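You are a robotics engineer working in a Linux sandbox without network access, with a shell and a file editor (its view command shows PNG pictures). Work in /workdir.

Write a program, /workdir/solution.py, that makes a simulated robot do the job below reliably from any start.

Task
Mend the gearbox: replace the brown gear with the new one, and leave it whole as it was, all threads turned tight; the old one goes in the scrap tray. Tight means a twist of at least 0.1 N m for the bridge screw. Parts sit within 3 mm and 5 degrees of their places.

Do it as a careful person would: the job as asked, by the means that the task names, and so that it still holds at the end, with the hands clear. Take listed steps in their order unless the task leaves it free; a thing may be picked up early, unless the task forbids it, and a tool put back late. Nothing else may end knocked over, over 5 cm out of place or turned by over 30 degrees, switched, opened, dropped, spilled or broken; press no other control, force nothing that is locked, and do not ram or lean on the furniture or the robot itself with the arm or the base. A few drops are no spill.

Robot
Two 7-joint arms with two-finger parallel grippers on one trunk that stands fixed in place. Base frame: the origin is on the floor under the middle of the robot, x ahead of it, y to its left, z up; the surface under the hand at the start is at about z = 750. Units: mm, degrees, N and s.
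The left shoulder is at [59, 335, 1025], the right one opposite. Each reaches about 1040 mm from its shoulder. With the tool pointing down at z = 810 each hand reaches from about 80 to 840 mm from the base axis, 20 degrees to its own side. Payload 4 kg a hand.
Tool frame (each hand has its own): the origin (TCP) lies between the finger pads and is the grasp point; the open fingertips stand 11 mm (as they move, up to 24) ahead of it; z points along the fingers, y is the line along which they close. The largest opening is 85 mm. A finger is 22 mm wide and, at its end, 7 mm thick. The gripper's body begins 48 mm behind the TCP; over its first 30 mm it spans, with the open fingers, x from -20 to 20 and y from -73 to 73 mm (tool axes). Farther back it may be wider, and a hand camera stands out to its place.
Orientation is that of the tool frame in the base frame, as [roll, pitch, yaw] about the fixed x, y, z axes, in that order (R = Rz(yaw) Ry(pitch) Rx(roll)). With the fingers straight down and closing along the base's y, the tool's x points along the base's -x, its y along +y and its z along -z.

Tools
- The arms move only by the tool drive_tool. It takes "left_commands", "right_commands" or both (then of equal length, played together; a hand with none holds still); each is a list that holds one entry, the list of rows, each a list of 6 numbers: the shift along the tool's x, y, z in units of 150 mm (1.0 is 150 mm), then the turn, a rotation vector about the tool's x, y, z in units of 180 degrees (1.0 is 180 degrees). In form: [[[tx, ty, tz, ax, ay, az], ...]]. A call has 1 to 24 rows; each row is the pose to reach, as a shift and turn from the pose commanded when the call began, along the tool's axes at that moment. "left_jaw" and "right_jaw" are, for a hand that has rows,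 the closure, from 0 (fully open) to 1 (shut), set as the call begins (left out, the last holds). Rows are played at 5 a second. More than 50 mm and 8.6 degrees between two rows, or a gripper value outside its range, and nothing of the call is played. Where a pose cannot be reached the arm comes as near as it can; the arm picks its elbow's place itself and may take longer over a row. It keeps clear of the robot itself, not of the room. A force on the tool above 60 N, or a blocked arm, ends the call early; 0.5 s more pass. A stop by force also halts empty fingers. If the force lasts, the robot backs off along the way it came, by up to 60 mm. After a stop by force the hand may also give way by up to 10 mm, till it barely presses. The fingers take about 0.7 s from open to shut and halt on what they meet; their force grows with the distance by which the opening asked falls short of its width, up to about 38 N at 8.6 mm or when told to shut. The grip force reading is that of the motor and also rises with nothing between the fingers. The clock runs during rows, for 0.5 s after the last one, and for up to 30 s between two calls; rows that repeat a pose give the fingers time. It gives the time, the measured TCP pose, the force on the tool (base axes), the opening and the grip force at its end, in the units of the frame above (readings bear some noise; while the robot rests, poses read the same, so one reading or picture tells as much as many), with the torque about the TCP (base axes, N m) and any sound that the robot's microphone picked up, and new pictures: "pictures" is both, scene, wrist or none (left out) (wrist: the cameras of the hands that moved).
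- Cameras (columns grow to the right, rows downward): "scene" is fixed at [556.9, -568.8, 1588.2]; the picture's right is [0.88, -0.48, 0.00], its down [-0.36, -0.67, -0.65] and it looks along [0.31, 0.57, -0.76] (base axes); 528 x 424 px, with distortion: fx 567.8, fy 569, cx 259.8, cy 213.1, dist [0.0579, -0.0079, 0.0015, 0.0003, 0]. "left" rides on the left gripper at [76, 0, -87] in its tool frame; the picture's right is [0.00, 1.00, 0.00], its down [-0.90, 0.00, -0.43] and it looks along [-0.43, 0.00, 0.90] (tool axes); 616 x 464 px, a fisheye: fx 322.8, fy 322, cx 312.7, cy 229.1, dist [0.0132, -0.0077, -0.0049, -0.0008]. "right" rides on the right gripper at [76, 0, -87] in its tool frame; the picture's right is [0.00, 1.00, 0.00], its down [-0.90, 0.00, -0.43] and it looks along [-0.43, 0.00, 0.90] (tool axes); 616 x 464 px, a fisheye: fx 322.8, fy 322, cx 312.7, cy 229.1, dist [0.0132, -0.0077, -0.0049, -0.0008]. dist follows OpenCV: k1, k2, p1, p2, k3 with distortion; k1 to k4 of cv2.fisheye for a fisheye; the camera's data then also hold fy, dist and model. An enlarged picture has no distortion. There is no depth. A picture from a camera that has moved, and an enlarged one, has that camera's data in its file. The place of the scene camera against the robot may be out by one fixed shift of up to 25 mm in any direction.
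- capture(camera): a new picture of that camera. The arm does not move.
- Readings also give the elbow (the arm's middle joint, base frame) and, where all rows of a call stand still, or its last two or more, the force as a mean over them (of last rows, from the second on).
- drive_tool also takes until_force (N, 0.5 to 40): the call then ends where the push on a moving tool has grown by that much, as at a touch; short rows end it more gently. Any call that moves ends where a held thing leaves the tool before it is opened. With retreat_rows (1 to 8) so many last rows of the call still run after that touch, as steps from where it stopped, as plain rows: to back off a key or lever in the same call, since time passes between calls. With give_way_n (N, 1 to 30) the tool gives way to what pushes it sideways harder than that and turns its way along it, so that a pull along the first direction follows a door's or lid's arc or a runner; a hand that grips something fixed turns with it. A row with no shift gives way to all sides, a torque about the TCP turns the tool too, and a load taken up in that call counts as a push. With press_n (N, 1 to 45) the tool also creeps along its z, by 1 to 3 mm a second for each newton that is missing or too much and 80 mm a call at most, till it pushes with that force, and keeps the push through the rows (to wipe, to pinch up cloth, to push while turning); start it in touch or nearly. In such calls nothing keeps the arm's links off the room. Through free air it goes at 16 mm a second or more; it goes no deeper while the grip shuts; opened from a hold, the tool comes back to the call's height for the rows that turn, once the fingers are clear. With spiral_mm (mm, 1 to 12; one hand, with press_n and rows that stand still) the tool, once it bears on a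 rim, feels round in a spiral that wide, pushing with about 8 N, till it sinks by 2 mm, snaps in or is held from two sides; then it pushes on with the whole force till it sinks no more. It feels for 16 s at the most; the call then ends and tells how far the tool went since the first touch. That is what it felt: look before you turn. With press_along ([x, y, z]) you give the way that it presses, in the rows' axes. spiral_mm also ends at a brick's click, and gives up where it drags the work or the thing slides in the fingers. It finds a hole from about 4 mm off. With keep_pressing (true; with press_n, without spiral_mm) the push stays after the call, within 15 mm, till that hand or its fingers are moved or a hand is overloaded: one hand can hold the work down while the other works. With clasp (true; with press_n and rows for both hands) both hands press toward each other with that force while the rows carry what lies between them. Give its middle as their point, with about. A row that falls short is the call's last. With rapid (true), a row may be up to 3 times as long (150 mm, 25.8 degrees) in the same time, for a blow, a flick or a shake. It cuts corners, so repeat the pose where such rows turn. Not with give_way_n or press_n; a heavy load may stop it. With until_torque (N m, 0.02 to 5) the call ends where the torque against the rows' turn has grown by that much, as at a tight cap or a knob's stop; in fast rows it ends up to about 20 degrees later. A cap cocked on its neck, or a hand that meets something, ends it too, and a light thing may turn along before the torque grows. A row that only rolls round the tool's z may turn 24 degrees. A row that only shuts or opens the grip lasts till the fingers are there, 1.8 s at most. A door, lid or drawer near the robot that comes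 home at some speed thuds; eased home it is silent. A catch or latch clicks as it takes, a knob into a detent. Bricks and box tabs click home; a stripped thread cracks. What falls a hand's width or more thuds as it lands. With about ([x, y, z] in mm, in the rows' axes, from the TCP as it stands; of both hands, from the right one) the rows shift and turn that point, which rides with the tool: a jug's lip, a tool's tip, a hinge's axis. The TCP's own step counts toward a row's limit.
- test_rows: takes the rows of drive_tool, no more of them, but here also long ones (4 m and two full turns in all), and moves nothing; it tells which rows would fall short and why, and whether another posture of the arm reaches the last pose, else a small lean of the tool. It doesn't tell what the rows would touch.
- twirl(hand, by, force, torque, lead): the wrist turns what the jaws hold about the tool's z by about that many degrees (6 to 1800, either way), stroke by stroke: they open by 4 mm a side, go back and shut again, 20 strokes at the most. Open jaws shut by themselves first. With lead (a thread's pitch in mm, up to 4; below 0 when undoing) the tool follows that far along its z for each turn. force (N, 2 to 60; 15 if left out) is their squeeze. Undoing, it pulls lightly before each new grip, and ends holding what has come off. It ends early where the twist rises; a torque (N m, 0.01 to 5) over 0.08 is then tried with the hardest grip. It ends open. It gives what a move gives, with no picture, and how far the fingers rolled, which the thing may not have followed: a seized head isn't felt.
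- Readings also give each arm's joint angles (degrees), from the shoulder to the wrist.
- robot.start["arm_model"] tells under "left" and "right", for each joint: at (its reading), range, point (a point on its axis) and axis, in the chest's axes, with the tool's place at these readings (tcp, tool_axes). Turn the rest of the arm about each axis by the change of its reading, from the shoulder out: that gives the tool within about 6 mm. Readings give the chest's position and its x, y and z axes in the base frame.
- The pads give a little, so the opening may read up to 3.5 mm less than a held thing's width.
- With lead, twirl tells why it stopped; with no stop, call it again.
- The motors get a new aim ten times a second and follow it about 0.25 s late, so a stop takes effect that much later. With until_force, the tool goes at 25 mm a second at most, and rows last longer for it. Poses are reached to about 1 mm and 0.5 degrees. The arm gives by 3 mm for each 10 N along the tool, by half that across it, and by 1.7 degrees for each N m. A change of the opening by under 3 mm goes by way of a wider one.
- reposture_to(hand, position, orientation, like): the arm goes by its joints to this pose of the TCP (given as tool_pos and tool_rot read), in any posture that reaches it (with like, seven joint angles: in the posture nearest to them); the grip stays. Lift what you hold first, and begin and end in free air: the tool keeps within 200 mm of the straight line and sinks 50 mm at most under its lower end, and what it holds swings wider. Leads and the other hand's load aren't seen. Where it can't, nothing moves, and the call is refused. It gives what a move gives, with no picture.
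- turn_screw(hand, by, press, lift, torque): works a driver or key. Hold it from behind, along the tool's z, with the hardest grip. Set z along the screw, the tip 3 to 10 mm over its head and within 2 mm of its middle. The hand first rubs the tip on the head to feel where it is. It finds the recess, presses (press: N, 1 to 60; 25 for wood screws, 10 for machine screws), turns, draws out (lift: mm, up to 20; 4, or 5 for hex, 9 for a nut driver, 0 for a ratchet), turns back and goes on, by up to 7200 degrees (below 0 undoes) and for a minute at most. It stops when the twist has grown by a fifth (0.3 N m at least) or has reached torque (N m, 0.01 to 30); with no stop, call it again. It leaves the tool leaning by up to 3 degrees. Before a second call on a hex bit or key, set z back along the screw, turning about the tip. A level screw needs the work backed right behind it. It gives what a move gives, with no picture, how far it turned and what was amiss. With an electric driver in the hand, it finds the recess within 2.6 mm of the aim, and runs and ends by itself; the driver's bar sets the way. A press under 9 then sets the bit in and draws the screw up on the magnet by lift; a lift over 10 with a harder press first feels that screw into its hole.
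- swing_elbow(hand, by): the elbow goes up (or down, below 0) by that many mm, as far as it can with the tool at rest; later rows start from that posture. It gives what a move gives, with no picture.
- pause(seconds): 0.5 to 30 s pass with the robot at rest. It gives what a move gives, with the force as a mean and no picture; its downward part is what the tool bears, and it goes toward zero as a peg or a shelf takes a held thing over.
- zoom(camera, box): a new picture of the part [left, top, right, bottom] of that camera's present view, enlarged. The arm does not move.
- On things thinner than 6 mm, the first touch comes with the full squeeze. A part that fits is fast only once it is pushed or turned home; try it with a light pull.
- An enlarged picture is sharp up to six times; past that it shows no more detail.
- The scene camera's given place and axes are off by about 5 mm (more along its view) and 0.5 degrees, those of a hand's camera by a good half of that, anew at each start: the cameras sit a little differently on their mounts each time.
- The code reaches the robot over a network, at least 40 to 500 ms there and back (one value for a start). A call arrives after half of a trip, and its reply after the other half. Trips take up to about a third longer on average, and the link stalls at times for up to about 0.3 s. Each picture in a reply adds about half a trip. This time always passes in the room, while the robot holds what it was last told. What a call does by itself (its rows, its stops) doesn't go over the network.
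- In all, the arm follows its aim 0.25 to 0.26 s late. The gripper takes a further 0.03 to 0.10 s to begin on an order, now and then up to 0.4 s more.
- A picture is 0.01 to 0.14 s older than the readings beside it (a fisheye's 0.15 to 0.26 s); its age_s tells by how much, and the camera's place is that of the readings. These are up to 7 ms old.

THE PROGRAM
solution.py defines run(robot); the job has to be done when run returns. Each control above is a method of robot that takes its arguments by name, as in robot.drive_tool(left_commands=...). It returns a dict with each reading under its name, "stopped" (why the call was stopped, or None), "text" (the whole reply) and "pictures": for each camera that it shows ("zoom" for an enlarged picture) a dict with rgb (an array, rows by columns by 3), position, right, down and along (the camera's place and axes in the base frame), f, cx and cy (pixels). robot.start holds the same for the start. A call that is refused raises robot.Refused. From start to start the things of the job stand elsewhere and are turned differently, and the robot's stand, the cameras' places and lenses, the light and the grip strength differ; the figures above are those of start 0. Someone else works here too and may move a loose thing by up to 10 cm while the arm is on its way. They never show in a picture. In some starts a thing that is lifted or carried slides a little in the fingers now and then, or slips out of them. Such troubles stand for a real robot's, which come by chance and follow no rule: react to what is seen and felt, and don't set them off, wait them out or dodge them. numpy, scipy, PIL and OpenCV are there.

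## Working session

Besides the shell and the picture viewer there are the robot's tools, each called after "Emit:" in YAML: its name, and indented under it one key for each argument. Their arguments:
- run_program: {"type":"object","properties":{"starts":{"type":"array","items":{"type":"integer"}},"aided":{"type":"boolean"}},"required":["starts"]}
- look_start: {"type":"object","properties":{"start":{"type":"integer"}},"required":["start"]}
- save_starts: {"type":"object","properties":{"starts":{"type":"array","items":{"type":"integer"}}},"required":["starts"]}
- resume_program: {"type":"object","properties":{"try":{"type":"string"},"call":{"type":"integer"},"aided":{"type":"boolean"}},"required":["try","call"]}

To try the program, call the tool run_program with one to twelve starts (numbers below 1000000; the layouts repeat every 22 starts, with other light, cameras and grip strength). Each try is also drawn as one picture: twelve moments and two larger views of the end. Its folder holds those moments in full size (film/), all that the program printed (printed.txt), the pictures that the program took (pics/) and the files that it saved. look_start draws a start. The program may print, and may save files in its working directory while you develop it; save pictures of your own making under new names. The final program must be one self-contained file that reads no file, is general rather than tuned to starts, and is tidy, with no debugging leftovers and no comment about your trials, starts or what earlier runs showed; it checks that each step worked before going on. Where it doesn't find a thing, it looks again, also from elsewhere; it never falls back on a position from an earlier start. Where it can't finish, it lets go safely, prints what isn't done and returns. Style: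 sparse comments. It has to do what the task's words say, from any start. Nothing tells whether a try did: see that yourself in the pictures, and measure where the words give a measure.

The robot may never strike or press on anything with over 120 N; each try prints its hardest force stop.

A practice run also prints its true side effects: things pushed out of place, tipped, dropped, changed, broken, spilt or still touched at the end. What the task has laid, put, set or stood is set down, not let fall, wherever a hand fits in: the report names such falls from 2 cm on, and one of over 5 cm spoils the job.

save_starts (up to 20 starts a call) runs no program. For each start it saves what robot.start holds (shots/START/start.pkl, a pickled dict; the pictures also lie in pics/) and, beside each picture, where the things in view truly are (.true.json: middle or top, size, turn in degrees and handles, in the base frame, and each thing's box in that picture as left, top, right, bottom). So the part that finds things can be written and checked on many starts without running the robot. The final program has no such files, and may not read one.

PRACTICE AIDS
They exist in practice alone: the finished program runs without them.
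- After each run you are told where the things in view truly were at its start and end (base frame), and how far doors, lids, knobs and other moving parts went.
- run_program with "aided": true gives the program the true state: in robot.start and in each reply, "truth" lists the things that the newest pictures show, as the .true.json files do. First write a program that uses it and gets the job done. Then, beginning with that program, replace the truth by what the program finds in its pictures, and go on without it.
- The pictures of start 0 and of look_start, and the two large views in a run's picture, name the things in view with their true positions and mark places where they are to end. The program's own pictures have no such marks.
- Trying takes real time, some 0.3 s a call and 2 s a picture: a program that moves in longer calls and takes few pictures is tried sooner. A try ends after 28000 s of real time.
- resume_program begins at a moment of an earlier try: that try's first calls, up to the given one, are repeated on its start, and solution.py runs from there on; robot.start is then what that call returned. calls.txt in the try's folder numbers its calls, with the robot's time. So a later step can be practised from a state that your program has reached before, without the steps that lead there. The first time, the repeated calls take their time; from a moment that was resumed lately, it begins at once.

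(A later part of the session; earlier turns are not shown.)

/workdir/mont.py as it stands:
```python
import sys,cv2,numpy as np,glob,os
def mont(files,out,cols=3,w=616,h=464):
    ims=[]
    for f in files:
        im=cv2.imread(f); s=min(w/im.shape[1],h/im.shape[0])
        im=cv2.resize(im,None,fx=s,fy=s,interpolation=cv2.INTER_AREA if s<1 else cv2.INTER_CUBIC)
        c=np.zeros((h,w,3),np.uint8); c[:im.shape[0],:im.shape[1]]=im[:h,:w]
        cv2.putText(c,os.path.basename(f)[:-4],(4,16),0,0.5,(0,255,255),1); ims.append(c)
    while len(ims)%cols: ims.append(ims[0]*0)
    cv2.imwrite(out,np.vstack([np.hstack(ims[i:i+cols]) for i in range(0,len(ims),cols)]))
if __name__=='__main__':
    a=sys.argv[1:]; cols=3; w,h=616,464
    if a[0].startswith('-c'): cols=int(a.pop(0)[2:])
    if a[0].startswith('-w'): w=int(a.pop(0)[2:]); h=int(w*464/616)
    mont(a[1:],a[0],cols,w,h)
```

```bash
cd /workdir; cat runs/004_start0/printed.txt | cut -c1-190 | head -12; P=runs/004_start0/pics; ls $P; python3 mont.py -c2 v/a.png $(ls $P/*right.png | tail -1) $P/*zoom.png
```

```text
   3.3 r go       [646.  -93.9 899.5] [179.8, 0.0, 90.0] F [-0.8  0.7  0.1] T [ 0.   -0.04 -0.04] gap 18.8 0.1 q4,7 [53.2 57.5]  ["right joints allow a turn about the tool's z of: [260.0, -1
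   4.4 r go       [646.7 -94.8 900.7] [-179.8, -0.3, 90.1] F [ 0.8 -0.1  0.1] T [0.03 0.   0.02] gap 18.8 0.0 q4,7 [52.4 58. ]  ["right joints allow a turn about the tool's z of: [260.0, -13
   5.4 r go       [646.  -93.2 899.6] [-180.0, 0.4, 90.1] F [-0.2  0.6 -0.8] T [ 0.01 -0.01 -0.02] gap 18.8 0.0 q4,7 [52.4 57.5]  ["right joints allow a turn about the tool's z of: [260.0, -
   6.3 r go       [643.4 -94.2 880.7] [179.7, 0.0, 89.6] F [-0.1  0.7  0.4] T [ 0.01 -0.01 -0.03] gap 18.8 0.1 q4,7 [55.9 56.4]  ["right joints allow a turn about the tool's z of: [260.0, -1
   7.3 r go       [646.4 -94.3 879.9] [-179.8, -0.3, 90.1] F [-0.6 -0.3 -0.6] T [-0.01  0.   -0.04] gap 18.8 0.0 q4,7 [54.4 57.5]  ["right joints allow a turn about the tool's z of: [260.0, 
   8.4 r go       [646.5 -93.1 879.9] [-179.9, 0.1, 90.0] F [-0.4  0.7  0.1] T [-0.03  0.    0.01] gap 18.8 0.2 q4,7 [54.2 57.1]  ["right joints allow a turn about the tool's z of: [260.0, -
  11.3 r go       [647.3 -94.4 873. ] [-179.9, 0.1, 90.0] F [-0.5 -0.6  0.7] T [ 0.04  0.04 -0.05] gap 18.8 0.0 q4,7 [54.6 57.2] stopped in row 10 (right hand): the force on the tool changed
  12.9 r still    [647.4 -94.4 873.1] [180.0, 0.2, 90.0] F [-0.4 -0.1 -0.2] T [ 0.    0.01 -0.01] gap 18.8 0.0 q4,7 [54.7 57.2]  ["right joints allow a turn about the tool's z of: [260.0, -1
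  13.8 r rows     [647.4 -94.4 873.1] [-179.9, 0.1, 90.0] F [ 0.3 -0.4  0.6] T [0.   0.01 0.  ] gap 18.8 0.0 q4,7 [54.7 57.2]  ["right joints allow a turn about the tool's z of: [260.0, -130
  15.4 r still    [647.4 -94.5 873.1] [-179.9, 0.1, 90.0] F [ 0.3 -1.1  0.4] T [ 0.01 -0.02  0.  ] gap 18.8 0.0 q4,7 [54.7 57.2]  ["right joints allow a turn about the tool's z of: [260.0, -
  17.8 r jaw      [646.5 -94.  873.3] [-179.8, 0.2, 90.0] F [-2.4  0.6  0.6] T [-0.02  0.03  0.01] gap 10.4 37.3 q4,7 [54.7 57.2]  ["right joints allow a turn about the tool's z of: [260.0, 
  19.8 r rows     [646.5 -94.  873.3] [-179.7, 0.2, 92.1] F [-2.1  0.7  0. ] T [0.02 0.01 0.01] gap 10.4 38.0 q4,7 [54.5 59.1]  ["right joints allow a turn about the tool's z of: [260.0, -13
000_left.json
000_left.png
000_right.json
000_right.png
000_scene.json
000_scene.png
013_right.json
013_right.png
014_zoom.json
014_zoom.png
017_zoom.json
017_zoom.png
027_scene.json
027_scene.png
031_scene.json
031_scene.png
032_zoom.json
032_zoom.png
```

View /workdir/v/a.png

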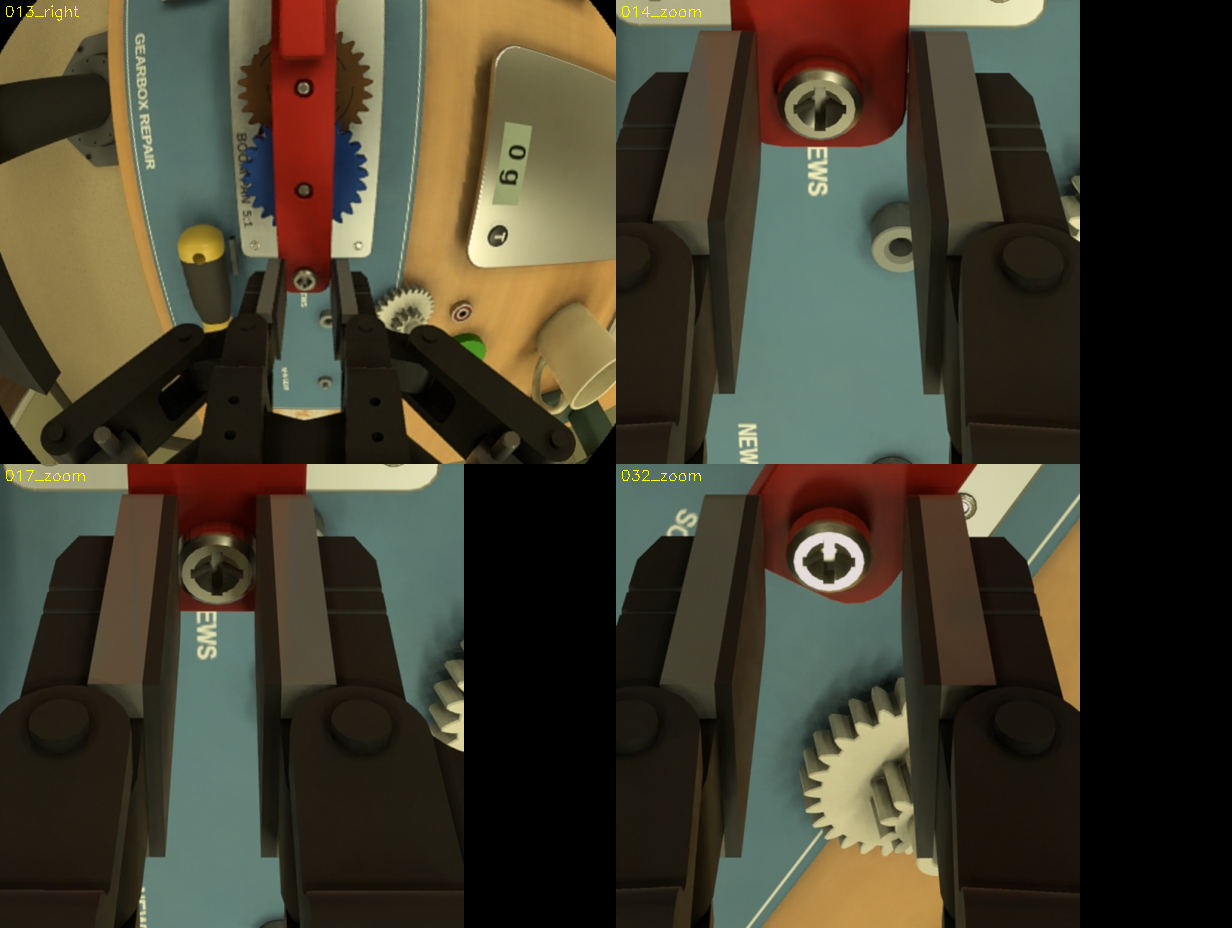

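```bash
cd /workdir; cat > lib0.py <<'E'
import numpy as np, cv2, pickle, time
from scipy.spatial.transform import Rotation as Rot
np.set_printoptions(precision=2,suppress=True,linewidth=200)
def R_of(rpy): return Rot.from_euler('xyz',rpy,degrees=True).as_matrix()
def down(yaw=0,pitch=0):
    return Rot.from_euler('z',yaw,degrees=True).as_matrix()@Rot.from_euler('y',pitch,degrees=True).as_matrix()@np.diag([-1.,1,-1])
STD=('time_s','left_','right_','chest','right joints allow','left joints allow')
class Arm:
    def __init__(s,robot,hand):
        s.r=robot; s.h=hand; s.take(robot.start,None); s.sync()
    def sync(s): s.cp=s.p.copy(); s.cR=s.R.copy()
    def take(s,r,tag=''):
        s.last=r; h=s.h
        s.p=np.array(r[h+'_tool_pos'],float); s.R=R_of(r[h+'_tool_rot'])
        s.F=np.array(r[h+'_ft_force']); s.T=np.array(r[h+'_ft_torque']); s.gap=r[h+'_finger_gap']; s.q=np.array(r[h+'_joint angles'])
        if tag is not None:
            ex=[l for l in r['text'].split('\n') if not l.startswith(STD)]
            print(f"{r['time_s']:6.1f} {h[0]} {tag:6s}",s.p,'e',s.p-s.cp,Rot.from_matrix(s.R@s.cR.T).as_rotvec(degrees=True),'F',s.F,'T',s.T,'gap',s.gap,r[h+'_grip_force'],'q',s.q[[3,6]],ex or '',(r['stopped'] or '')[:200])
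        return r
    def rows(s,rows,jaw=None,tag='rows',**k):
        a={s.h+'_commands':[[list(map(float,np.r_[np.array(r[:3])/150,np.array(r[3:])/180])) for r in rows]]}
        if jaw is not None: a[s.h+'_jaw']=jaw
        r=s.r.drive_tool(**a,**k)
        e=np.array(rows[-1],float)
        s.cp=s.cp+s.cR@e[:3]; s.cR=s.cR@Rot.from_rotvec(e[3:],degrees=True).as_matrix()
        s.take(r,tag)
        if r['stopped'] or 'press_n' in k: s.sync()
        return r
    def go(s,p,R=None,jaw=None,step=40,tag='go',**k):
        p=np.array(p,float); R=s.cR if R is None else R
        for _ in range(4):
            d=s.cR.T@(p-s.cp); w=Rot.from_matrix(s.cR.T@R).as_rotvec(degrees=True)
            n=int(max(1,np.ceil(np.linalg.norm(d)/step),np.ceil(np.linalg.norm(w)/8)))
            m=min(n,24)
            s.rows([np.r_[d,w]*i/n for i in range(1,m+1)],jaw,tag,**k)
            if m==n or s.last['stopped']: return s.last
    def by(s,d,**k): return s.go(s.cp+np.array(d,float),**k)
    def roll(s,a,dz=0,per=24,**k):
        n=int(np.ceil(abs(a)/per))
        return s.rows([[0,0,dz*i/n,0,0,a*i/n] for i in range(1,n+1)],tag='roll',**k)
    def jaw(s,gap,n=1,**k): return s.rows([[0]*6]*n,float(np.clip(1-gap/85,0,1)),'jaw',**k)
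    def still(s,n=4): return s.rows([[0]*6]*n,None,'still')
    def twirl(s,**k):
        r=s.take(s.r.twirl(hand=s.h,**k),'twirl'); s.sync(); return r
def truth(r,*names):
    for t in r.get('truth',[]):
        if any(n in t['name'] for n in names): print('   TRUE',t['name'],t.get('centre'),t.get('yaw'),t.get('tilt'),t.get('foot_top_z'))
E
cat lib0.py > solution.py; cat >> solution.py <<'E'
def run(robot):
    A=Arm(robot,'right')
    P=np.array([646,-94,900.])
    A.go(P,down(0),jaw=1-19/85)
    A.still()
    for ax in range(3):
        print('axis',ax)
        for sg in [1]*5+[-1]*6+[1]:
            d=np.zeros(3); d[ax]=0.4*sg; A.by(d)
    print('approach')
    for d in [[20,0,0],[-20,0,0],[0,20,0],[0,-20,0],[0,0,20],[0,0,20],[0,20,0],[0,0,20]]:
        A.by(d); A.go(P)
    for i in range(4): A.by([0,0,-3])
    print('roll')
    for i in range(4): A.roll(75)
    A.roll(-300)
    A.roll(300)
    A.roll(-300,rapid=True)
    try: A.roll(300,per=70,rapid=True)
    except robot.Refused as e: print(e)
    A.jaw(0); A.jaw(19); A.jaw(5); A.jaw(16)
E
```

```text
(no output)
```

Emit:
run_program:
  starts: [0]

```text
start 0: the program ran to its end; ended at 88 s after 70 calls; force stops 0; side effects: none; picture: runs/005_start0/film.png
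truly, at the start (base frame, mm): new gear middle [728.0, -194.0, 772.0], turned 78.0 degrees; blue output gear middle [646.0, -56.0, 832.0], turned 3.0 degrees; red bearing bridge middle [646.0, -22.0, 852.0], turned -90.0 degrees; bridge screw middle [646.0, 50.0, 844.0], turned -90.0 degrees; bridge screw middle [646.0, -94.0, 844.0], turned -90.0 degrees; brown gear middle [646.0, -18.0, 827.0], turned 84.0 degrees; drive scrap top [640.0, 242.0, 762.0], turned -90.0 degrees; yellow cross screwdriver middle [572.0, -210.0, 773.0], turned -90.0 degrees; scrap tray middle [640.0, 242.0, 770.0], turned -90.0 degrees; gearbox frame middle [646.0, -22.0, 803.0], turned -90.0 degrees; repair board middle [620.0, -20.0, 759.0], turned -90.0 degrees; ball bearing middle [785.0, -200.0, 753.0], turned -90.0 degrees; tight bore of the green idler wheel middle [800.0, -260.0, 758.0], slid to 0.0 (shut 0.0, open 5.0); green idler wheel middle [800.0, -260.0, 756.0], turned -90.0 degrees; parts scale tare button middle [789.0, -115.0, 769.0], slid to -0.0 (shut 0.0, open 2.0)
truly, at the end (base frame, mm): new gear middle [728.0, -194.0, 772.0], turned 78.0 degrees; blue output gear middle [646.0, -56.0, 832.0], turned 3.0 degrees; red bearing bridge middle [646.0, -22.0, 852.0], turned -90.0 degrees; bridge screw middle [646.0, 50.0, 844.0], turned -90.0 degrees; bridge screw middle [646.0, -94.0, 844.0], turned -90.0 degrees; brown gear middle [646.0, -18.0, 827.0], turned 84.0 degrees; drive scrap top [640.0, 242.0, 762.0], turned -90.0 degrees; gearbox frame middle [646.0, -22.0, 803.0], turned -90.0 degrees; repair board middle [620.0, -20.0, 759.0], turned -90.0 degrees; yellow cross screwdriver middle [572.0, -210.0, 773.0], turned -90.0 degrees; parts scale tare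 button middle [789.0, -115.0, 769.0], slid to -0.0 (shut 0.0, open 2.0); ball bearing middle [785.0, -200.0, 753.0], turned -90.0 degrees; tight bore of the green idler wheel middle [800.0, -260.0, 758.0], slid to 0.0 (shut 0.0, open 5.0); green idler wheel middle [800.0, -260.0, 756.0], turned -90.0 degrees; parts scale middle [875.0, -60.0, 759.0], turned -90.0 degrees; parts tray middle [825.0, 165.0, 760.0], turned -90.0 degrees
truly, parts that move: tight bore of the green idler wheel slides from 0 (shut) to 5 (open) mm: 0 at the start, 0 to 0 on the way, 0 at the end; parts scale tare button slides from 0 (shut) to 2 (open) mm: -0 at the start, -0 to -0 on the way, -0 at the end
] T [0. 0. 0.] gap 18.8 0.1 q [ 52.2 139.9]  
  54.2 r go     [646.3 -93.4 920. ] e [0.3 0.6 0. ] [0.1 0.1 0.1] F [-0.1 -0.3  0.4] T [ 0.    0.03 -0.01] gap 18.8 0.0 q [ 50.1 140.8]  
  55.3 r go     [646.8 -93.3 900.5] e [0.8 0.7 0.5] [ 0.1  0.1 -0. ] F [0.4 0.1 0.4] T [-0.01  0.   -0.01] gap 18.8 0.0 q [ 51.9 140.1]  
  56.3 r go     [647.1 -93.6 897.1] e [1.1 0.4 0.1] [ 0.1  0.1 -0. ] F [-0.3  0.4 -0.6] T [ 0.02 -0.01 -0.02] gap 18.8 0.0 q [ 52.3 140. ]  
  57.3 r go     [646.8 -93.6 894.3] e [0.8 0.4 0.3] [ 0.1  0.1 -0. ] F [-0.7 -0.8  1.2] T [0.   0.   0.01] gap 18.8 0.1 q [ 52.6 139.9]  
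  58.2 r go     [646.8 -93.7 891.1] e [0.8 0.3 0.1] [ 0.1  0.1 -0. ] F [-0.2 -0.2 -0.5] T [0.02 0.02 0.04] gap 18.8 0.0 q [ 52.8 139.8]  
  59.2 r go     [646.3 -93.8 888.7] e [0.3 0.2 0.7] [ 0.1  0.1 -0. ] F [-0.5  0.3  1.2] T [ 0.01  0.   -0.04] gap 18.8 0.1 q [ 53.3 139.7]  
roll
  60.9 r roll   [646.3 -94.  889.1] e [0.3 0.  1.1] [0.19 0.05 0.  ] F [ 0.5  0.7 -0.2] T [ 0.01 -0.02 -0.02] gap 18.8 0.0 q [54.8 88.2]  
  62.9 r roll   [647.1 -93.8 887.9] e [ 1.1  0.2 -0.1] [-0.05  0.09 -0.2 ] F [ 0.5 -0.2 -0.1] T [-0.03 -0.01  0.  ] gap 18.8 0.0 q [55.7 34.1]  
  65.0 r roll   [646.2 -94.2 888.3] e [ 0.2 -0.2  0.3] [ 0.07 -0.07  0.1 ] F [ 0.4 -0.2 -1. ] T [ 0.03  0.02 -0.01] gap 18.8 0.1 q [ 56.4 -37.3]  
  67.1 r roll   [646.7 -93.8 887.6] e [ 0.7  0.2 -0.4] [-0.05 -0.09 -0.2 ] F [-0.2  0.3  0.3] T [ 0.01 -0.01 -0.01] gap 18.8 0.0 q [  56.4 -110.9]  
  72.4 r roll   [646.8 -94.2 888.5] e [ 0.8 -0.2  0.5] [0.2 0.  0.2] F [0.1 0.4 1.2] T [-0.03  0.01  0.02] gap 18.8 0.2 q [ 53.2 133.9]  
  77.7 r roll   [646.3 -94.4 888.6] e [ 0.3 -0.4  0.6] [-0.1  -0.17 -0.2 ] F [ 0.7 -0.1  0.4] T [0.01 0.   0.  ] gap 18.8 0.0 q [  56.2 -118.5]  
  83.1 r roll   [646.7 -94.5 888. ] e [ 0.7 -0.5  0. ] [ 0.2 -0.1  0.1] F [-0.9  0.2 -0.5] T [-0.03  0.01  0.01] gap 18.8 0.0 q [ 53.4 133.7]  
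row 1 steps farther than a row can; nothing moved
  84.7 r jaw    [646.3 -94.  888.6] e [0.3 0.  0.6] [ 0.1 -0.1 -0.1] F [0.4 0.3 0.6] T [0.01 0.   0.01] gap 0.0 30.7 q [ 53.4 133.4]  
  85.9 r jaw    [646.3 -94.  888.5] e [0.3 0.  0.5] [ 0.1 -0.1 -0.1] F [-0.4 -0.2  0.9] T [-0.01  0.    0.  ] gap 19.0 0.1 q [ 53.4 133.4]  
  87.1 r jaw    [646.3 -94.  888.5] e [0.3 0.  0.5] [ 0.1 -0.1 -0.1] F [-0.8  0.8  0.4] T [-0.01  0.    0.  ] gap 5.9 0.0 q [ 53.4 133.4]  
  88.3 r jaw    [646.3 -94.  888.5] e [0.3 0.  0.5] [ 0.1 -0.1 -0.1] F [ 0.3 -0.3 -0.3] T [-0.01  0.    0.  ] gap 16.1 0.1 q [ 53.4 133.4]
```

```bash
cd /workdir; cut -c1-200 $(ls -d runs/* | tail -1)/printed.txt
```

```text
   2.1 r go     [646.7 -94.4 901. ] e [ 0.7 -0.4  1. ] [-0.   0.3  0. ] F [-0.3  0.6  0.4] T [ 0.01  0.01 -0.04] gap 18.8 0.1 q [ 51.6 140.1]  
   3.6 r still  [646.2 -94.4 901.3] e [ 0.2 -0.4  1.3] [ 0.1 -0.  -0. ] F [ 0.7 -0.1  0.2] T [0.01 0.02 0.  ] gap 18.8 0.1 q [ 52.2 140. ]  
axis 0
   4.6 r go     [646.2 -94.4 901.1] e [-0.2 -0.4  1.1] [ 0.1  0.1 -0. ] F [-0.1  0.8  0.9] T [-0.01  0.03 -0.03] gap 18.8 0.0 q [ 52.2 140. ]  
   5.6 r go     [646.2 -94.4 901.2] e [-0.6 -0.4  1.2] [ 0.1  0.1 -0. ] F [ 0.2  0.2 -0.5] T [-0.02 -0.01  0.02] gap 18.8 0.1 q [ 52.2 140. ]  
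   6.6 r go     [646.9 -94.9 900.2] e [-0.3 -0.9  0.2] [ 0.1  0.1 -0. ] F [ 0.7  0.4 -0.7] T [ 0.02  0.01 -0.01] gap 18.8 0.0 q [ 52.1 140.1]  
   7.6 r go     [647.2 -93.9 900.2] e [-0.4  0.1  0.2] [ 0.1  0.1 -0. ] F [0.1 0.5 1. ] T [ 0.01 -0.04  0.  ] gap 18.8 0.1 q [ 51.9 140.1]  
   8.5 r go     [647.2 -93.9 900.2] e [-0.8  0.1  0.2] [ 0.1  0.1 -0. ] F [ 0.  -0.9 -0.1] T [ 0.01  0.04 -0.03] gap 18.8 0.1 q [ 51.9 140.1]  
   9.5 r go     [647.2 -93.9 900.2] e [-0.4  0.1  0.2] [ 0.1  0.1 -0. ] F [-0.1 -0.4 -0.7] T [-0.01  0.01  0.02] gap 18.8 0.2 q [ 51.9 140.1]  
  10.5 r go     [647.2 -93.9 900.2] e [0.  0.1 0.2] [ 0.1  0.1 -0. ] F [-0.5  0.3  0.7] T [ 0.01 -0.02 -0.02] gap 18.8 0.1 q [ 51.9 140.1]  
  11.5 r go     [647.2 -93.9 900.2] e [0.4 0.1 0.2] [ 0.1  0.1 -0. ] F [ 0.4 -0.3 -0.3] T [-0.02 -0.02 -0.04] gap 18.8 0.2 q [ 51.9 140.1]  
  12.4 r go     [646.7 -93.4 900.3] e [0.3 0.6 0.3] [ 0.1 -0.  -0. ] F [-0.8 -0.7  0. ] T [ 0.04 -0.02  0.02] gap 18.8 0.1 q [ 52.1 140. ]  
  13.4 r go     [646.1 -94.3 900.5] e [ 0.1 -0.3  0.5] [ 0.1 -0.  -0. ] F [-0.6  0.1  0.2] T [0.   0.   0.02] gap 18.8 0.2 q [ 52.4 140. ]  
  14.4 r go     [646.1 -94.3 900.5] e [ 0.5 -0.3  0.5] [ 0.1  0.1 -0. ] F [-0.3 -0.6 -0.2] T [0.01 0.   0.  ] gap 18.8 0.1 q [ 52.4 140. ]  
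  15.3 r go     [646.1 -94.2 900.5] e [ 0.1 -0.2  0.5] [ 0.1  0.1 -0. ] F [ 0.  -0.8 -0.6] T [-0.02  0.   -0.02] gap 18.8 0.1 q [ 52.4 140. ]  
axis 1
  16.3 r go     [646.6 -93.5 900.3] e [0.6 0.1 0.3] [ 0.1  0.1 -0. ] F [0.3 0.6 0.5] T [ 0.   -0.02  0.  ] gap 18.8 0.1 q [ 52.1 140. ]  
  17.3 r go     [646.6 -93.5 900.4] e [ 0.6 -0.3  0.4] [ 0.1  0.1 -0. ] F [ 0.1  1.1 -0.4] T [0.03 0.01 0.  ] gap 18.8 0.1 q [ 52.1 140. ]  
  18.3 r go     [646.2 -92.3 900.6] e [0.2 0.5 0.6] [ 0.1  0.1 -0. ] F [-0.2 -0.6  0.4] T [0.   0.   0.03] gap 18.8 0.0 q [ 52.  139.9]  
  19.2 r go     [646.2 -92.4 900.6] e [ 0.2 -0.   0.6] [ 0.1  0.1 -0. ] F [-0.7 -0.6  0.1] T [-0.03  0.01 -0.03] gap 18.8 0.1 q [ 52.  139.9]  
  20.2 r go     [646.3 -92.3 900.6] e [ 0.3 -0.3  0.6] [ 0.1  0.1 -0. ] F [-1.4 -0.6 -0.3] T [0.   0.   0.02] gap 18.8 0.1 q [ 52.  139.9]  
  21.2 r go     [646.2 -92.3 900.6] e [0.2 0.1 0.6] [ 0.1  0.1 -0. ] F [-0.5  0.2  0.7] T [-0.01 -0.01  0.  ] gap 18.8 0.1 q [ 52.  139.9]  
  22.2 r go     [645.6 -92.9 900.4] e [-0.4 -0.1  0.4] [ 0.1 -0.  -0. ] F [0.1 0.2 0.1] T [-0.01  0.01  0.01] gap 18.8 0.1 q [ 52.3 139.9]  
  23.2 r go     [646.4 -93.5 900.5] e [ 0.4 -0.3  0.5] [ 0.1  0.1 -0. ] F [-0.3  0.3 -0.1] T [-0.01  0.    0.  ] gap 18.8 0.0 q [ 52.1 140. ]  
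  24.1 r go     [646.4 -93.4 900.4] e [0.4 0.2 0.4] [ 0.1  0.1 -0. ] F [-0.1  0.2  0.9] T [ 0.01 -0.02  0.  ] gap 18.8 0.1 q [ 52.1 140. ]  
  25.1 r go     [646.5 -93.4 900.5] e [0.5 0.6 0.5] [ 0.1  0.1 -0. ] F [-0.3  0.1  0.6] T [-0.02  0.    0.02] gap 18.8 0.1 q [ 52.1 140. ]  
  26.1 r go     [646.9 -94.8 900.4] e [ 0.9 -0.4  0.4] [ 0.1  0.1 -0. ] F [-0.6  0.7 -0.2] T [0. 0. 0.] gap 18.8 0.1 q [ 52.1 140.1]  
  27.1 r go     [646.3 -93.6 900.7] e [0.3 0.4 0.7] [ 0.1 -0.  -0. ] F [ 0.4 -0.6 -0.5] T [-0.03  0.   -0.01] gap 18.8 0.1 q [ 52.1 140. ]  
axis 2
  28.0 r go     [646.9 -94.9 900.4] e [ 0.9 -0.9  0. ] [ 0.1  0.1 -0. ] F [ 0.5  0.4 -0.1] T [ 0.01 -0.01 -0.01] gap 18.8 0.1 q [ 52.1 140.1]  
  29.0 r go     [646.  -94.3 900.2] e [ 0.  -0.3 -0.6] [ 0.1  0.1 -0. ] F [-0.3  0.1 -0.4] T [ 0.   -0.04  0.02] gap 18.8 0.1 q [ 52.3 140. ]  
  30.0 r go     [646.1 -94.3 901.8] e [ 0.1 -0.3  0.6] [ 0.1  0.1 -0. ] F [ 0.6 -0.5 -1. ] T [-0.02  0.02  0.02] gap 18.8 0.1 q [ 52.2 140. ]  
  30.9 r go     [646.1 -94.4 901.8] e [ 0.1 -0.4  0.2] [ 0.1  0.1 -0. ] F [ 0.5 -0.8 -0.4] T [-0.02  0.01  0.05] gap 18.8 0.0 q [ 52.2 140. ]  
  31.9 r go     [646.  -94.3 902.4] e [ 0.  -0.3  0.4] [ 0.1  0.1 -0. ] F [0.4 0.3 0.3] T [-0.02  0.01  0.02] gap 18.8 0.0 q [ 52.1 140.1]  
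  32.9 r go     [646.1 -94.4 901.7] e [ 0.1 -0.4  0.1] [ 0.1  0.1 -0. ] F [-0.4  0.7 -0.3] T [-0.01  0.01  0.03] gap 18.8 0.1 q [ 52.2 140. ]  
  33.9 r go     [646.  -94.3 901.7] e [ 0.  -0.3  0.5] [ 0.1  0.1 -0. ] F [-0.5  1.2  0.1] T [0.02 0.02 0.  ] gap 18.8 0.0 q [ 52.2 140. ]  
  34.9 r go     [645.9 -94.4 901. ] e [-0.1 -0.4  0.2] [ 0.1 -0.  -0. ] F [ 0.6 -0.5 -0.4] T [0.04 0.04 0.02] gap 18.8 0.1 q [ 52.3 140. ]  
  35.8 r go     [645.9 -94.4 901. ] e [-0.1 -0.4  0.6] [ 0.1  0.1 -0. ] F [-0.3  0.2 -0.2] T [0.01 0.03 0.01] gap 18.8 0.2 q [ 52.3 140. ]  
  36.8 r go     [646.3 -94.5 899.8] e [ 0.3 -0.5 -0.2] [ 0.1 -0.  -0. ] F [ 0.  -0.2  0.5] T [-0.01 -0.01  0.  ] gap 18.8 0.1 q [ 52.4 140. ]  
  37.8 r go     [646.2 -94.5 899.8] e [ 0.2 -0.5  0.2] [ 0.1  0.1 -0. ] F [0.1 0.  0.1] T [-0.01  0.03  0.03] gap 18.8 0.1 q [ 52.4 140. ]  
  38.8 r go     [646.2 -94.5 899.9] e [ 0.2 -0.5 -0.1] [ 0.1  0.1 -0. ] F [-0.9 -0.3  1.1] T [ 0.03 -0.03  0.03] gap 18.8 0.1 q [ 52.4 140. ]  
approach
  39.7 r go     [666.8 -94.5 899.9] e [ 0.8 -0.5 -0.1] [ 0.1  0.1 -0. ] F [ 2.   0.7 -0.7] T [ 0.01 -0.04  0.  ] gap 18.8 0.1 q [ 45.3 142.9]  
  40.8 r go     [646.4 -95.  898.3] e [ 0.4 -1.  -1.7] [ 0.1 -0.  -0. ] F [-0.4 -0.3  0. ] T [ 0.   -0.02 -0.03] gap 18.8 0.1 q [ 52.7 140. ]  
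  41.8 r go     [626.4 -94.3 899.2] e [ 0.4 -0.3 -0.8] [ 0.1 -0.1  0. ] F [ 0.2  0.3 -0.4] T [ 0.03  0.01 -0.02] gap 18.8 0.1 q [ 58.5 137.5]  
  42.8 r go     [646.1 -93.6 898.9] e [ 0.1  0.4 -1.1] [ 0.1  0.2 -0. ] F [ 0.6 -0.3 -0.6] T [ 0.01 -0.01  0.05] gap 18.8 0.0 q [ 52.1 140.2]  
  43.7 r go     [647.2 -74.  898.9] e [ 1.2  0.  -1.1] [-0.   0.1 -0. ] F [-0.3  1.1  0.9] T [ 0.03  0.01 -0.01] gap 18.8 0.2 q [ 49.3 139.4]  
  44.7 r go     [646.2 -93.6 900.3] e [0.2 0.4 0.3] [0.2 0.  0.1] F [-0.1 -0.5 -0.1] T [-0.02 -0.03  0.02] gap 18.8 0.0 q [ 52.3 140.3]  
  45.8 r go     [ 645.3 -113.5  900.2] e [-0.7  0.5  0.2] [ 0.1 -0.  -0. ] F [ 0.3 -0.1 -0.1] T [-0.01  0.01  0.01] gap 18.8 0.1 q [ 54.9 141.1]  
  47.0 r go     [646.3 -93.1 899.5] e [ 0.3  0.9 -0.5] [ 0.1  0.1 -0. ] F [-0.4  0.5 -0.1] T [-0.03  0.   -0.01] gap 18.8 0.1 q [ 52.1 140.3]  
  48.1 r go     [646.8 -93.2 919.7] e [ 0.8  0.8 -0.3] [0.1 0.  0.1] F [-0.4 -0.5  0.1] T [-0.01 -0.03  0.03] gap 18.8 0.0 q [ 50.  141.1]  
  49.0 r go     [648.1 -94.2 900.6] e [ 2.1 -0.2  0.6] [ 0.1  0.1 -0. ] F [-0.2  0.3  0.9] T [ 0.01 -0.03 -0.01] gap 18.8 0.0 q [ 51.6 140.7]  
  50.0 r go     [646.4 -93.7 920. ] e [0.4 0.3 0. ] [ 0.1 -0.  -0. ] F [ 0.6 -0.5 -0.7] T [-0.06  0.01  0.01] gap 18.8 0.0 q [ 50.1 141.1]  
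  51.0 r go     [645.8 -93.5 901.1] e [-0.2  0.5  1.1] [ 0.1 -0.  -0. ] F [-0.2  0.2  0.7] T [ 0.    0.02 -0.01] gap 18.8 0.0 q [ 52.3 139.8]  
  52.1 r go     [645.1 -74.1 900.4] e [-0.9 -0.1  0.4] [ 0.1  0.1 -0. ] F [ 0.4 -0.3  0.6] T [-0.04 -0.05  0.  ] gap 18.8 0.1 q [ 49.8 139. ]  
  53.2 r go     [646.4 -93.4 900.3] e [0.4 0.6 0.3] [ 0.1 -0.  -0. ] F [ 0.2 -0.6  1.2] T [0. 0. 0.] gap 18.8 0.1 q [ 52.2 139.9]  
  54.2 r go     [646.3 -93.4 920. ] e [0.3 0.6 0. ] [0.1 0.1 0.1] F [-0.1 -0.3  0.4] T [ 0.    0.03 -0.01] gap 18.8 0.0 q [ 50.1 140.8]  
  55.3 r go     [646.8 -93.3 900.5] e [0.8 0.7 0.5] [ 0.1  0.1 -0. ] F [0.4 0.1 0.4] T [-0.01  0.   -0.01] gap 18.8 0.0 q [ 51.9 140.1]  
  56.3 r go     [647.1 -93.6 897.1] e [1.1 0.4 0.1] [ 0.1  0.1 -0. ] F [-0.3  0.4 -0.6] T [ 0.02 -0.01 -0.02] gap 18.8 0.0 q [ 52.3 140. ]  
  57.3 r go     [646.8 -93.6 894.3] e [0.8 0.4 0.3] [ 0.1  0.1 -0. ] F [-0.7 -0.8  1.2] T [0.   0.   0.01] gap 18.8 0.1 q [ 52.6 139.9]  
  58.2 r go     [646.8 -93.7 891.1] e [0.8 0.3 0.1] [ 0.1  0.1 -0. ] F [-0.2 -0.2 -0.5] T [0.02 0.02 0.04] gap 18.8 0.0 q [ 52.8 139.8]  
  59.2 r go     [646.3 -93.8 888.7] e [0.3 0.2 0.7] [ 0.1  0.1 -0. ] F [-0.5  0.3  1.2] T [ 0.01  0.   -0.04] gap 18.8 0.1 q [ 53.3 139.7]  
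roll
  60.9 r roll   [646.3 -94.  889.1] e [0.3 0.  1.1] [0.19 0.05 0.  ] F [ 0.5  0.7 -0.2] T [ 0.01 -0.02 -0.02] gap 18.8 0.0 q [54.8 88.2]  
  62.9 r roll   [647.1 -93.8 887.9] e [ 1.1  0.2 -0.1] [-0.05  0.09 -0.2 ] F [ 0.5 -0.2 -0.1] T [-0.03 -0.01  0.  ] gap 18.8 0.0 q [55.7 34.1]  
  65.0 r roll   [646.2 -94.2 888.3] e [ 0.2 -0.2  0.3] [ 0.07 -0.07  0.1 ] F [ 0.4 -0.2 -1. ] T [ 0.03  0.02 -0.01] gap 18.8 0.1 q [ 56.4 -37.3]  
  67.1 r roll   [646.7 -93.8 887.6] e [ 0.7  0.2 -0.4] [-0.05 -0.09 -0.2 ] F [-0.2  0.3  0.3] T [ 0.01 -0.01 -0.01] gap 18.8 0.0 q [  56.4 -110.9]  
  72.4 r roll   [646.8 -94.2 888.5] e [ 0.8 -0.2  0.5] [0.2 0.  0.2] F [0.1 0.4 1.2] T [-0.03  0.01  0.02] gap 18.8 0.2 q [ 53.2 133.9]  
  77.7 r roll   [646.3 -94.4 888.6] e [ 0.3 -0.4  0.6] [-0.1  -0.17 -0.2 ] F [ 0.7 -0.1  0.4] T [0.01 0.   0.  ] gap 18.8 0.0 q [  56.2 -118.5]  
  83.1 r roll   [646.7 -94.5 888. ] e [ 0.7 -0.5  0. ] [ 0.2 -0.1  0.1] F [-0.9  0.2 -0.5] T [-0.03  0.01  0.01] gap 18.8 0.0 q [ 53.4 133.7]  
row 1 steps farther than a row can; nothing moved
  84.7 r jaw    [646.3 -94.  888.6] e [0.3 0.  0.6] [ 0.1 -0.1 -0.1] F [0.4 0.3 0.6] T [0.01 0.   0.01] gap 0.0 30.7 q [ 53.4 133.4]  
  85.9 r jaw    [646.3 -94.  888.5] e [0.3 0.  0.5] [ 0.1 -0.1 -0.1] F [-0.4 -0.2  0.9] T [-0.01  0.    0.  ] gap 19.0 0.1 q [ 53.4 133.4]  
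  87.1 r jaw    [646.3 -94.  888.5] e [0.3 0.  0.5] [ 0.1 -0.1 -0.1] F [-0.8  0.8  0.4] T [-0.01  0.    0.  ] gap 5.9 0.0 q [ 53.4 133.4]  
  88.3 r jaw    [646.3 -94.  888.5] e [0.3 0.  0.5] [ 0.1 -0.1 -0.1] F [ 0.3 -0.3 -0.3] T [-0.01  0.    0.  ] gap 16.1 0.1 q [ 53.4 133.4]  
```

```bash
cd /workdir; cat lib0.py > solution.py; cat >> solution.py <<'E'
def run(robot):
    A=Arm(robot,'right')
    for y,n in [(-94,10),(50,9)]:
        A.go([646,y,900],down(-150),jaw=1-17/85)
        A.roll(150)
        A.go([646,y,878])
        A.go([646,y,868],step=1,until_force=3)
        z=A.p[2]+0.7
        for i in range(n):
            A.go([646,y,z]); A.jaw(0)
            A.roll(-300,-300/360)
            z+=300/360
            A.by([0,0,2]); A.still(); 
            if i>=5: truth(robot.capture(camera='scene'),'bridge screw')
            A.go([646,y,z])
            A.jaw(17)
            if i>=5: truth(robot.capture(camera='scene'),'bridge screw')
            A.roll(300)
        A.roll(-120)
        robot.zoom(camera='right',box=[250,230,376,356])
        A.go([646,y,905])
    truth(robot.capture(camera='scene'),'bridge')
E
```

```text
(no output)
```

Emit:
run_program:
  starts: [0]
  aided: true

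```text
start 0: the program ran to its end; ended at 382 s after 185 calls; force stops 0; side effects: none; picture: runs/006_start0/film.png
truly, at the start (base frame, mm): new gear middle [728.0, -194.0, 772.0], turned 78.0 degrees; blue output gear middle [646.0, -56.0, 832.0], turned 3.0 degrees; red bearing bridge middle [646.0, -22.0, 852.0], turned -90.0 degrees; bridge screw middle [646.0, 50.0, 844.0], turned -90.0 degrees; bridge screw middle [646.0, -94.0, 844.0], turned -90.0 degrees; brown gear middle [646.0, -18.0, 827.0], turned 84.0 degrees; drive scrap top [640.0, 242.0, 762.0], turned -90.0 degrees; yellow cross screwdriver middle [572.0, -210.0, 773.0], turned -90.0 degrees; scrap tray middle [640.0, 242.0, 770.0], turned -90.0 degrees; gearbox frame middle [646.0, -22.0, 803.0], turned -90.0 degrees; repair board middle [620.0, -20.0, 759.0], turned -90.0 degrees; ball bearing middle [785.0, -200.0, 753.0], turned -90.0 degrees; tight bore of the green idler wheel middle [800.0, -260.0, 758.0], slid to 0.0 (shut 0.0, open 5.0); green idler wheel middle [800.0, -260.0, 756.0], turned -90.0 degrees; parts scale tare button middle [789.0, -115.0, 769.0], slid to -0.0 (shut 0.0, open 2.0)
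truly, at the end (base frame, mm): new gear middle [728.0, -194.0, 771.0], turned 78.0 degrees; blue output gear middle [645.0, -56.0, 832.0], turned 3.0 degrees; red bearing bridge middle [645.0, -22.0, 852.0], turned -90.0 degrees; bridge screw middle [645.0, 50.0, 850.0], turned 56.0 degrees; bridge screw middle [645.0, -94.0, 850.0], turned 32.0 degrees; brown gear middle [645.0, -18.0, 827.0], turned 84.0 degrees; drive scrap top [640.0, 242.0, 762.0], turned -90.0 degrees; gearbox frame middle [646.0, -22.0, 803.0], turned -90.0 degrees; repair board middle [620.0, -20.0, 759.0], turned -90.0 degrees; scrap tray middle [640.0, 242.0, 770.0], turned -90.0 degrees; parts scale tare button middle [789.0, -115.0, 769.0], slid to -0.0 (shut 0.0, open 2.0); parts tray middle [825.0, 165.0, 760.0], turned -90.0 degrees; parts scale middle [875.0, -60.0, 759.0], turned -90.0 degrees; yellow cross screwdriver middle [572.0, -210.0, 773.0], turned -90.0 degrees; ball bearing middle [785.0, -200.0, 753.0], turned -90.0 degrees; thumb nut middle [800.0, 360.0, 764.0], turned -63.0 degrees
truly, parts that move: tight bore of the green idler wheel slides from 0 (shut) to 5 (open) mm: 0 at the start, 0 to 0 on the way, 0 at the end; parts scale tare button slides from 0 (shut) to 2 (open) mm: -0 at the start, -0 to -0 on the way, -0 at the end
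     [645.1  49.5 882.6] e [-0.9  -0.5   2.03] [-0.06  0.06 -0.1 ] F [ 0.6 -0.3  4. ] T [-0.02 -0.1   0.  ] gap 0.2 27.8 q [ 23.9 138. ]  
 351.7 r jaw    [645.   49.2 880.4] e [-1.   -0.8  -0.17] [-0.06  0.06 -0.1 ] F [-1.  -0.2  0.3] T [-0.01 -0.01 -0.01] gap 16.8 0.0 q [ 24.2 137.9]  
   TRUE bridge screw [645.0, 50.0, 850.0] 116.0 0 [842.0, 859.0]
   TRUE bridge screw [645.0, -94.0, 850.0] 32.0 0 [842.0, 859.0]
 357.9 r roll   [646.   49.8 880.5] e [ 0.   -0.2  -0.07] [ 0.17 -0.1  -0.2 ] F [-0.3  0.9  0.1] T [ 0.    0.01 -0.02] gap 16.8 0.0 q [  27.1 -141.7]  
 358.8 r go     [645.9  49.8 880.9] e [-0.1  -0.2   0.33] [ 0.17 -0.1   0.  ] F [ 0.4  0.1 -0.1] T [-0.04 -0.01  0.01] gap 16.8 0.1 q [  27.1 -141.5]  
 360.2 r jaw    [646.   49.8 882.7] e [ 0.   -0.2   2.13] [ 0.21 -0.24 -0.  ] F [-0.5  0.2  2.4] T [0.02 0.04 0.  ] gap 0.0 27.5 q [  26.9 -141.6]  
 366.0 r roll   [645.4  49.7 882.7] e [-0.6 -0.3  1.3] [ 0.24 -0.04 -0.  ] F [ 0.2 -1.5  2. ] T [-0.01 -0.02  0.  ] gap 0.0 27.6 q [ 24.1 138.1]  
 367.0 r go     [645.4  49.5 882.7] e [-0.6 -0.5 -0.7] [ 0.14 -0.04 -0.2 ] F [0.7 0.7 1.6] T [ 0.01 -0.08  0.03] gap 0.0 27.3 q [ 24.1 137.9]  
 368.6 r still  [645.5  49.6 882.8] e [-0.5 -0.4 -0.6] [ 0.14 -0.04 -0.3 ] F [0.3 0.1 1.3] T [-0.03 -0.04  0.03] gap 0.0 28.2 q [ 24.1 137.8]  
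   TRUE bridge screw [645.0, 50.0, 850.0] 56.0 0 [842.0, 859.0]
   TRUE bridge screw [645.0, -94.0, 850.0] 32.0 0 [842.0, 859.0]
 370.0 r go     [645.7  49.6 882.7] e [-0.3 -0.4  1.3] [ 0.14 -0.14 -0.3 ] F [ 0.3 -0.7  3.3] T [-0.04  0.01  0.01] gap 0.0 28.0 q [ 24.3 137.8]  
 371.1 r jaw    [645.6  50.  880.4] e [-0.4  0.  -1. ] [ 0.24 -0.14 -0.3 ] F [ 0.2 -0.4  0.2] T [ 0.02  0.03 -0.01] gap 16.6 0.0 q [ 24.7 137.6]  
   TRUE bridge screw [645.0, 50.0, 850.0] 56.0 0 [842.0, 859.0]
   TRUE bridge screw [645.0, -94.0, 850.0] 32.0 0 [842.0, 859.0]
 377.6 r roll   [646.   49.5 881.2] e [ 0.  -0.5 -0.2] [ 0.21 -0.24 -0.1 ] F [-0.6  0.1 -0.3] T [ 0.02 -0.01  0.01] gap 16.6 0.1 q [  27.  -142.3]  
 380.2 r roll   [645.8  49.1 881.6] e [-0.2 -0.9  0.2] [0.04 0.06 0.1 ] F [ 0.5 -0.5 -0.6] T [ 0.01 -0.05 -0.04] gap 16.6 0.0 q [ 24.  -38.7]  
 381.8 r go     [646.5  49.1 904.3] e [ 0.5 -0.9 -0.7] [ 0.04  0.16 -0.1 ] F [-0.5 -0.4  0.5] T [ 0.    0.03 -0.01] gap 16.6 0.0 q [ 18.9 -37.5]  
   TRUE red bearing bridge [645.0, -22.0, 852.0] -90.0 0 [843.0, 861.0]
   TRUE bridge screw [645.0, 50.0, 850.0] 56.0 0 [842.0, 859.0]
   TRUE bridge screw [645.0, -94.0, 850.0] 32.0 0 [842.0, 859.0]
```

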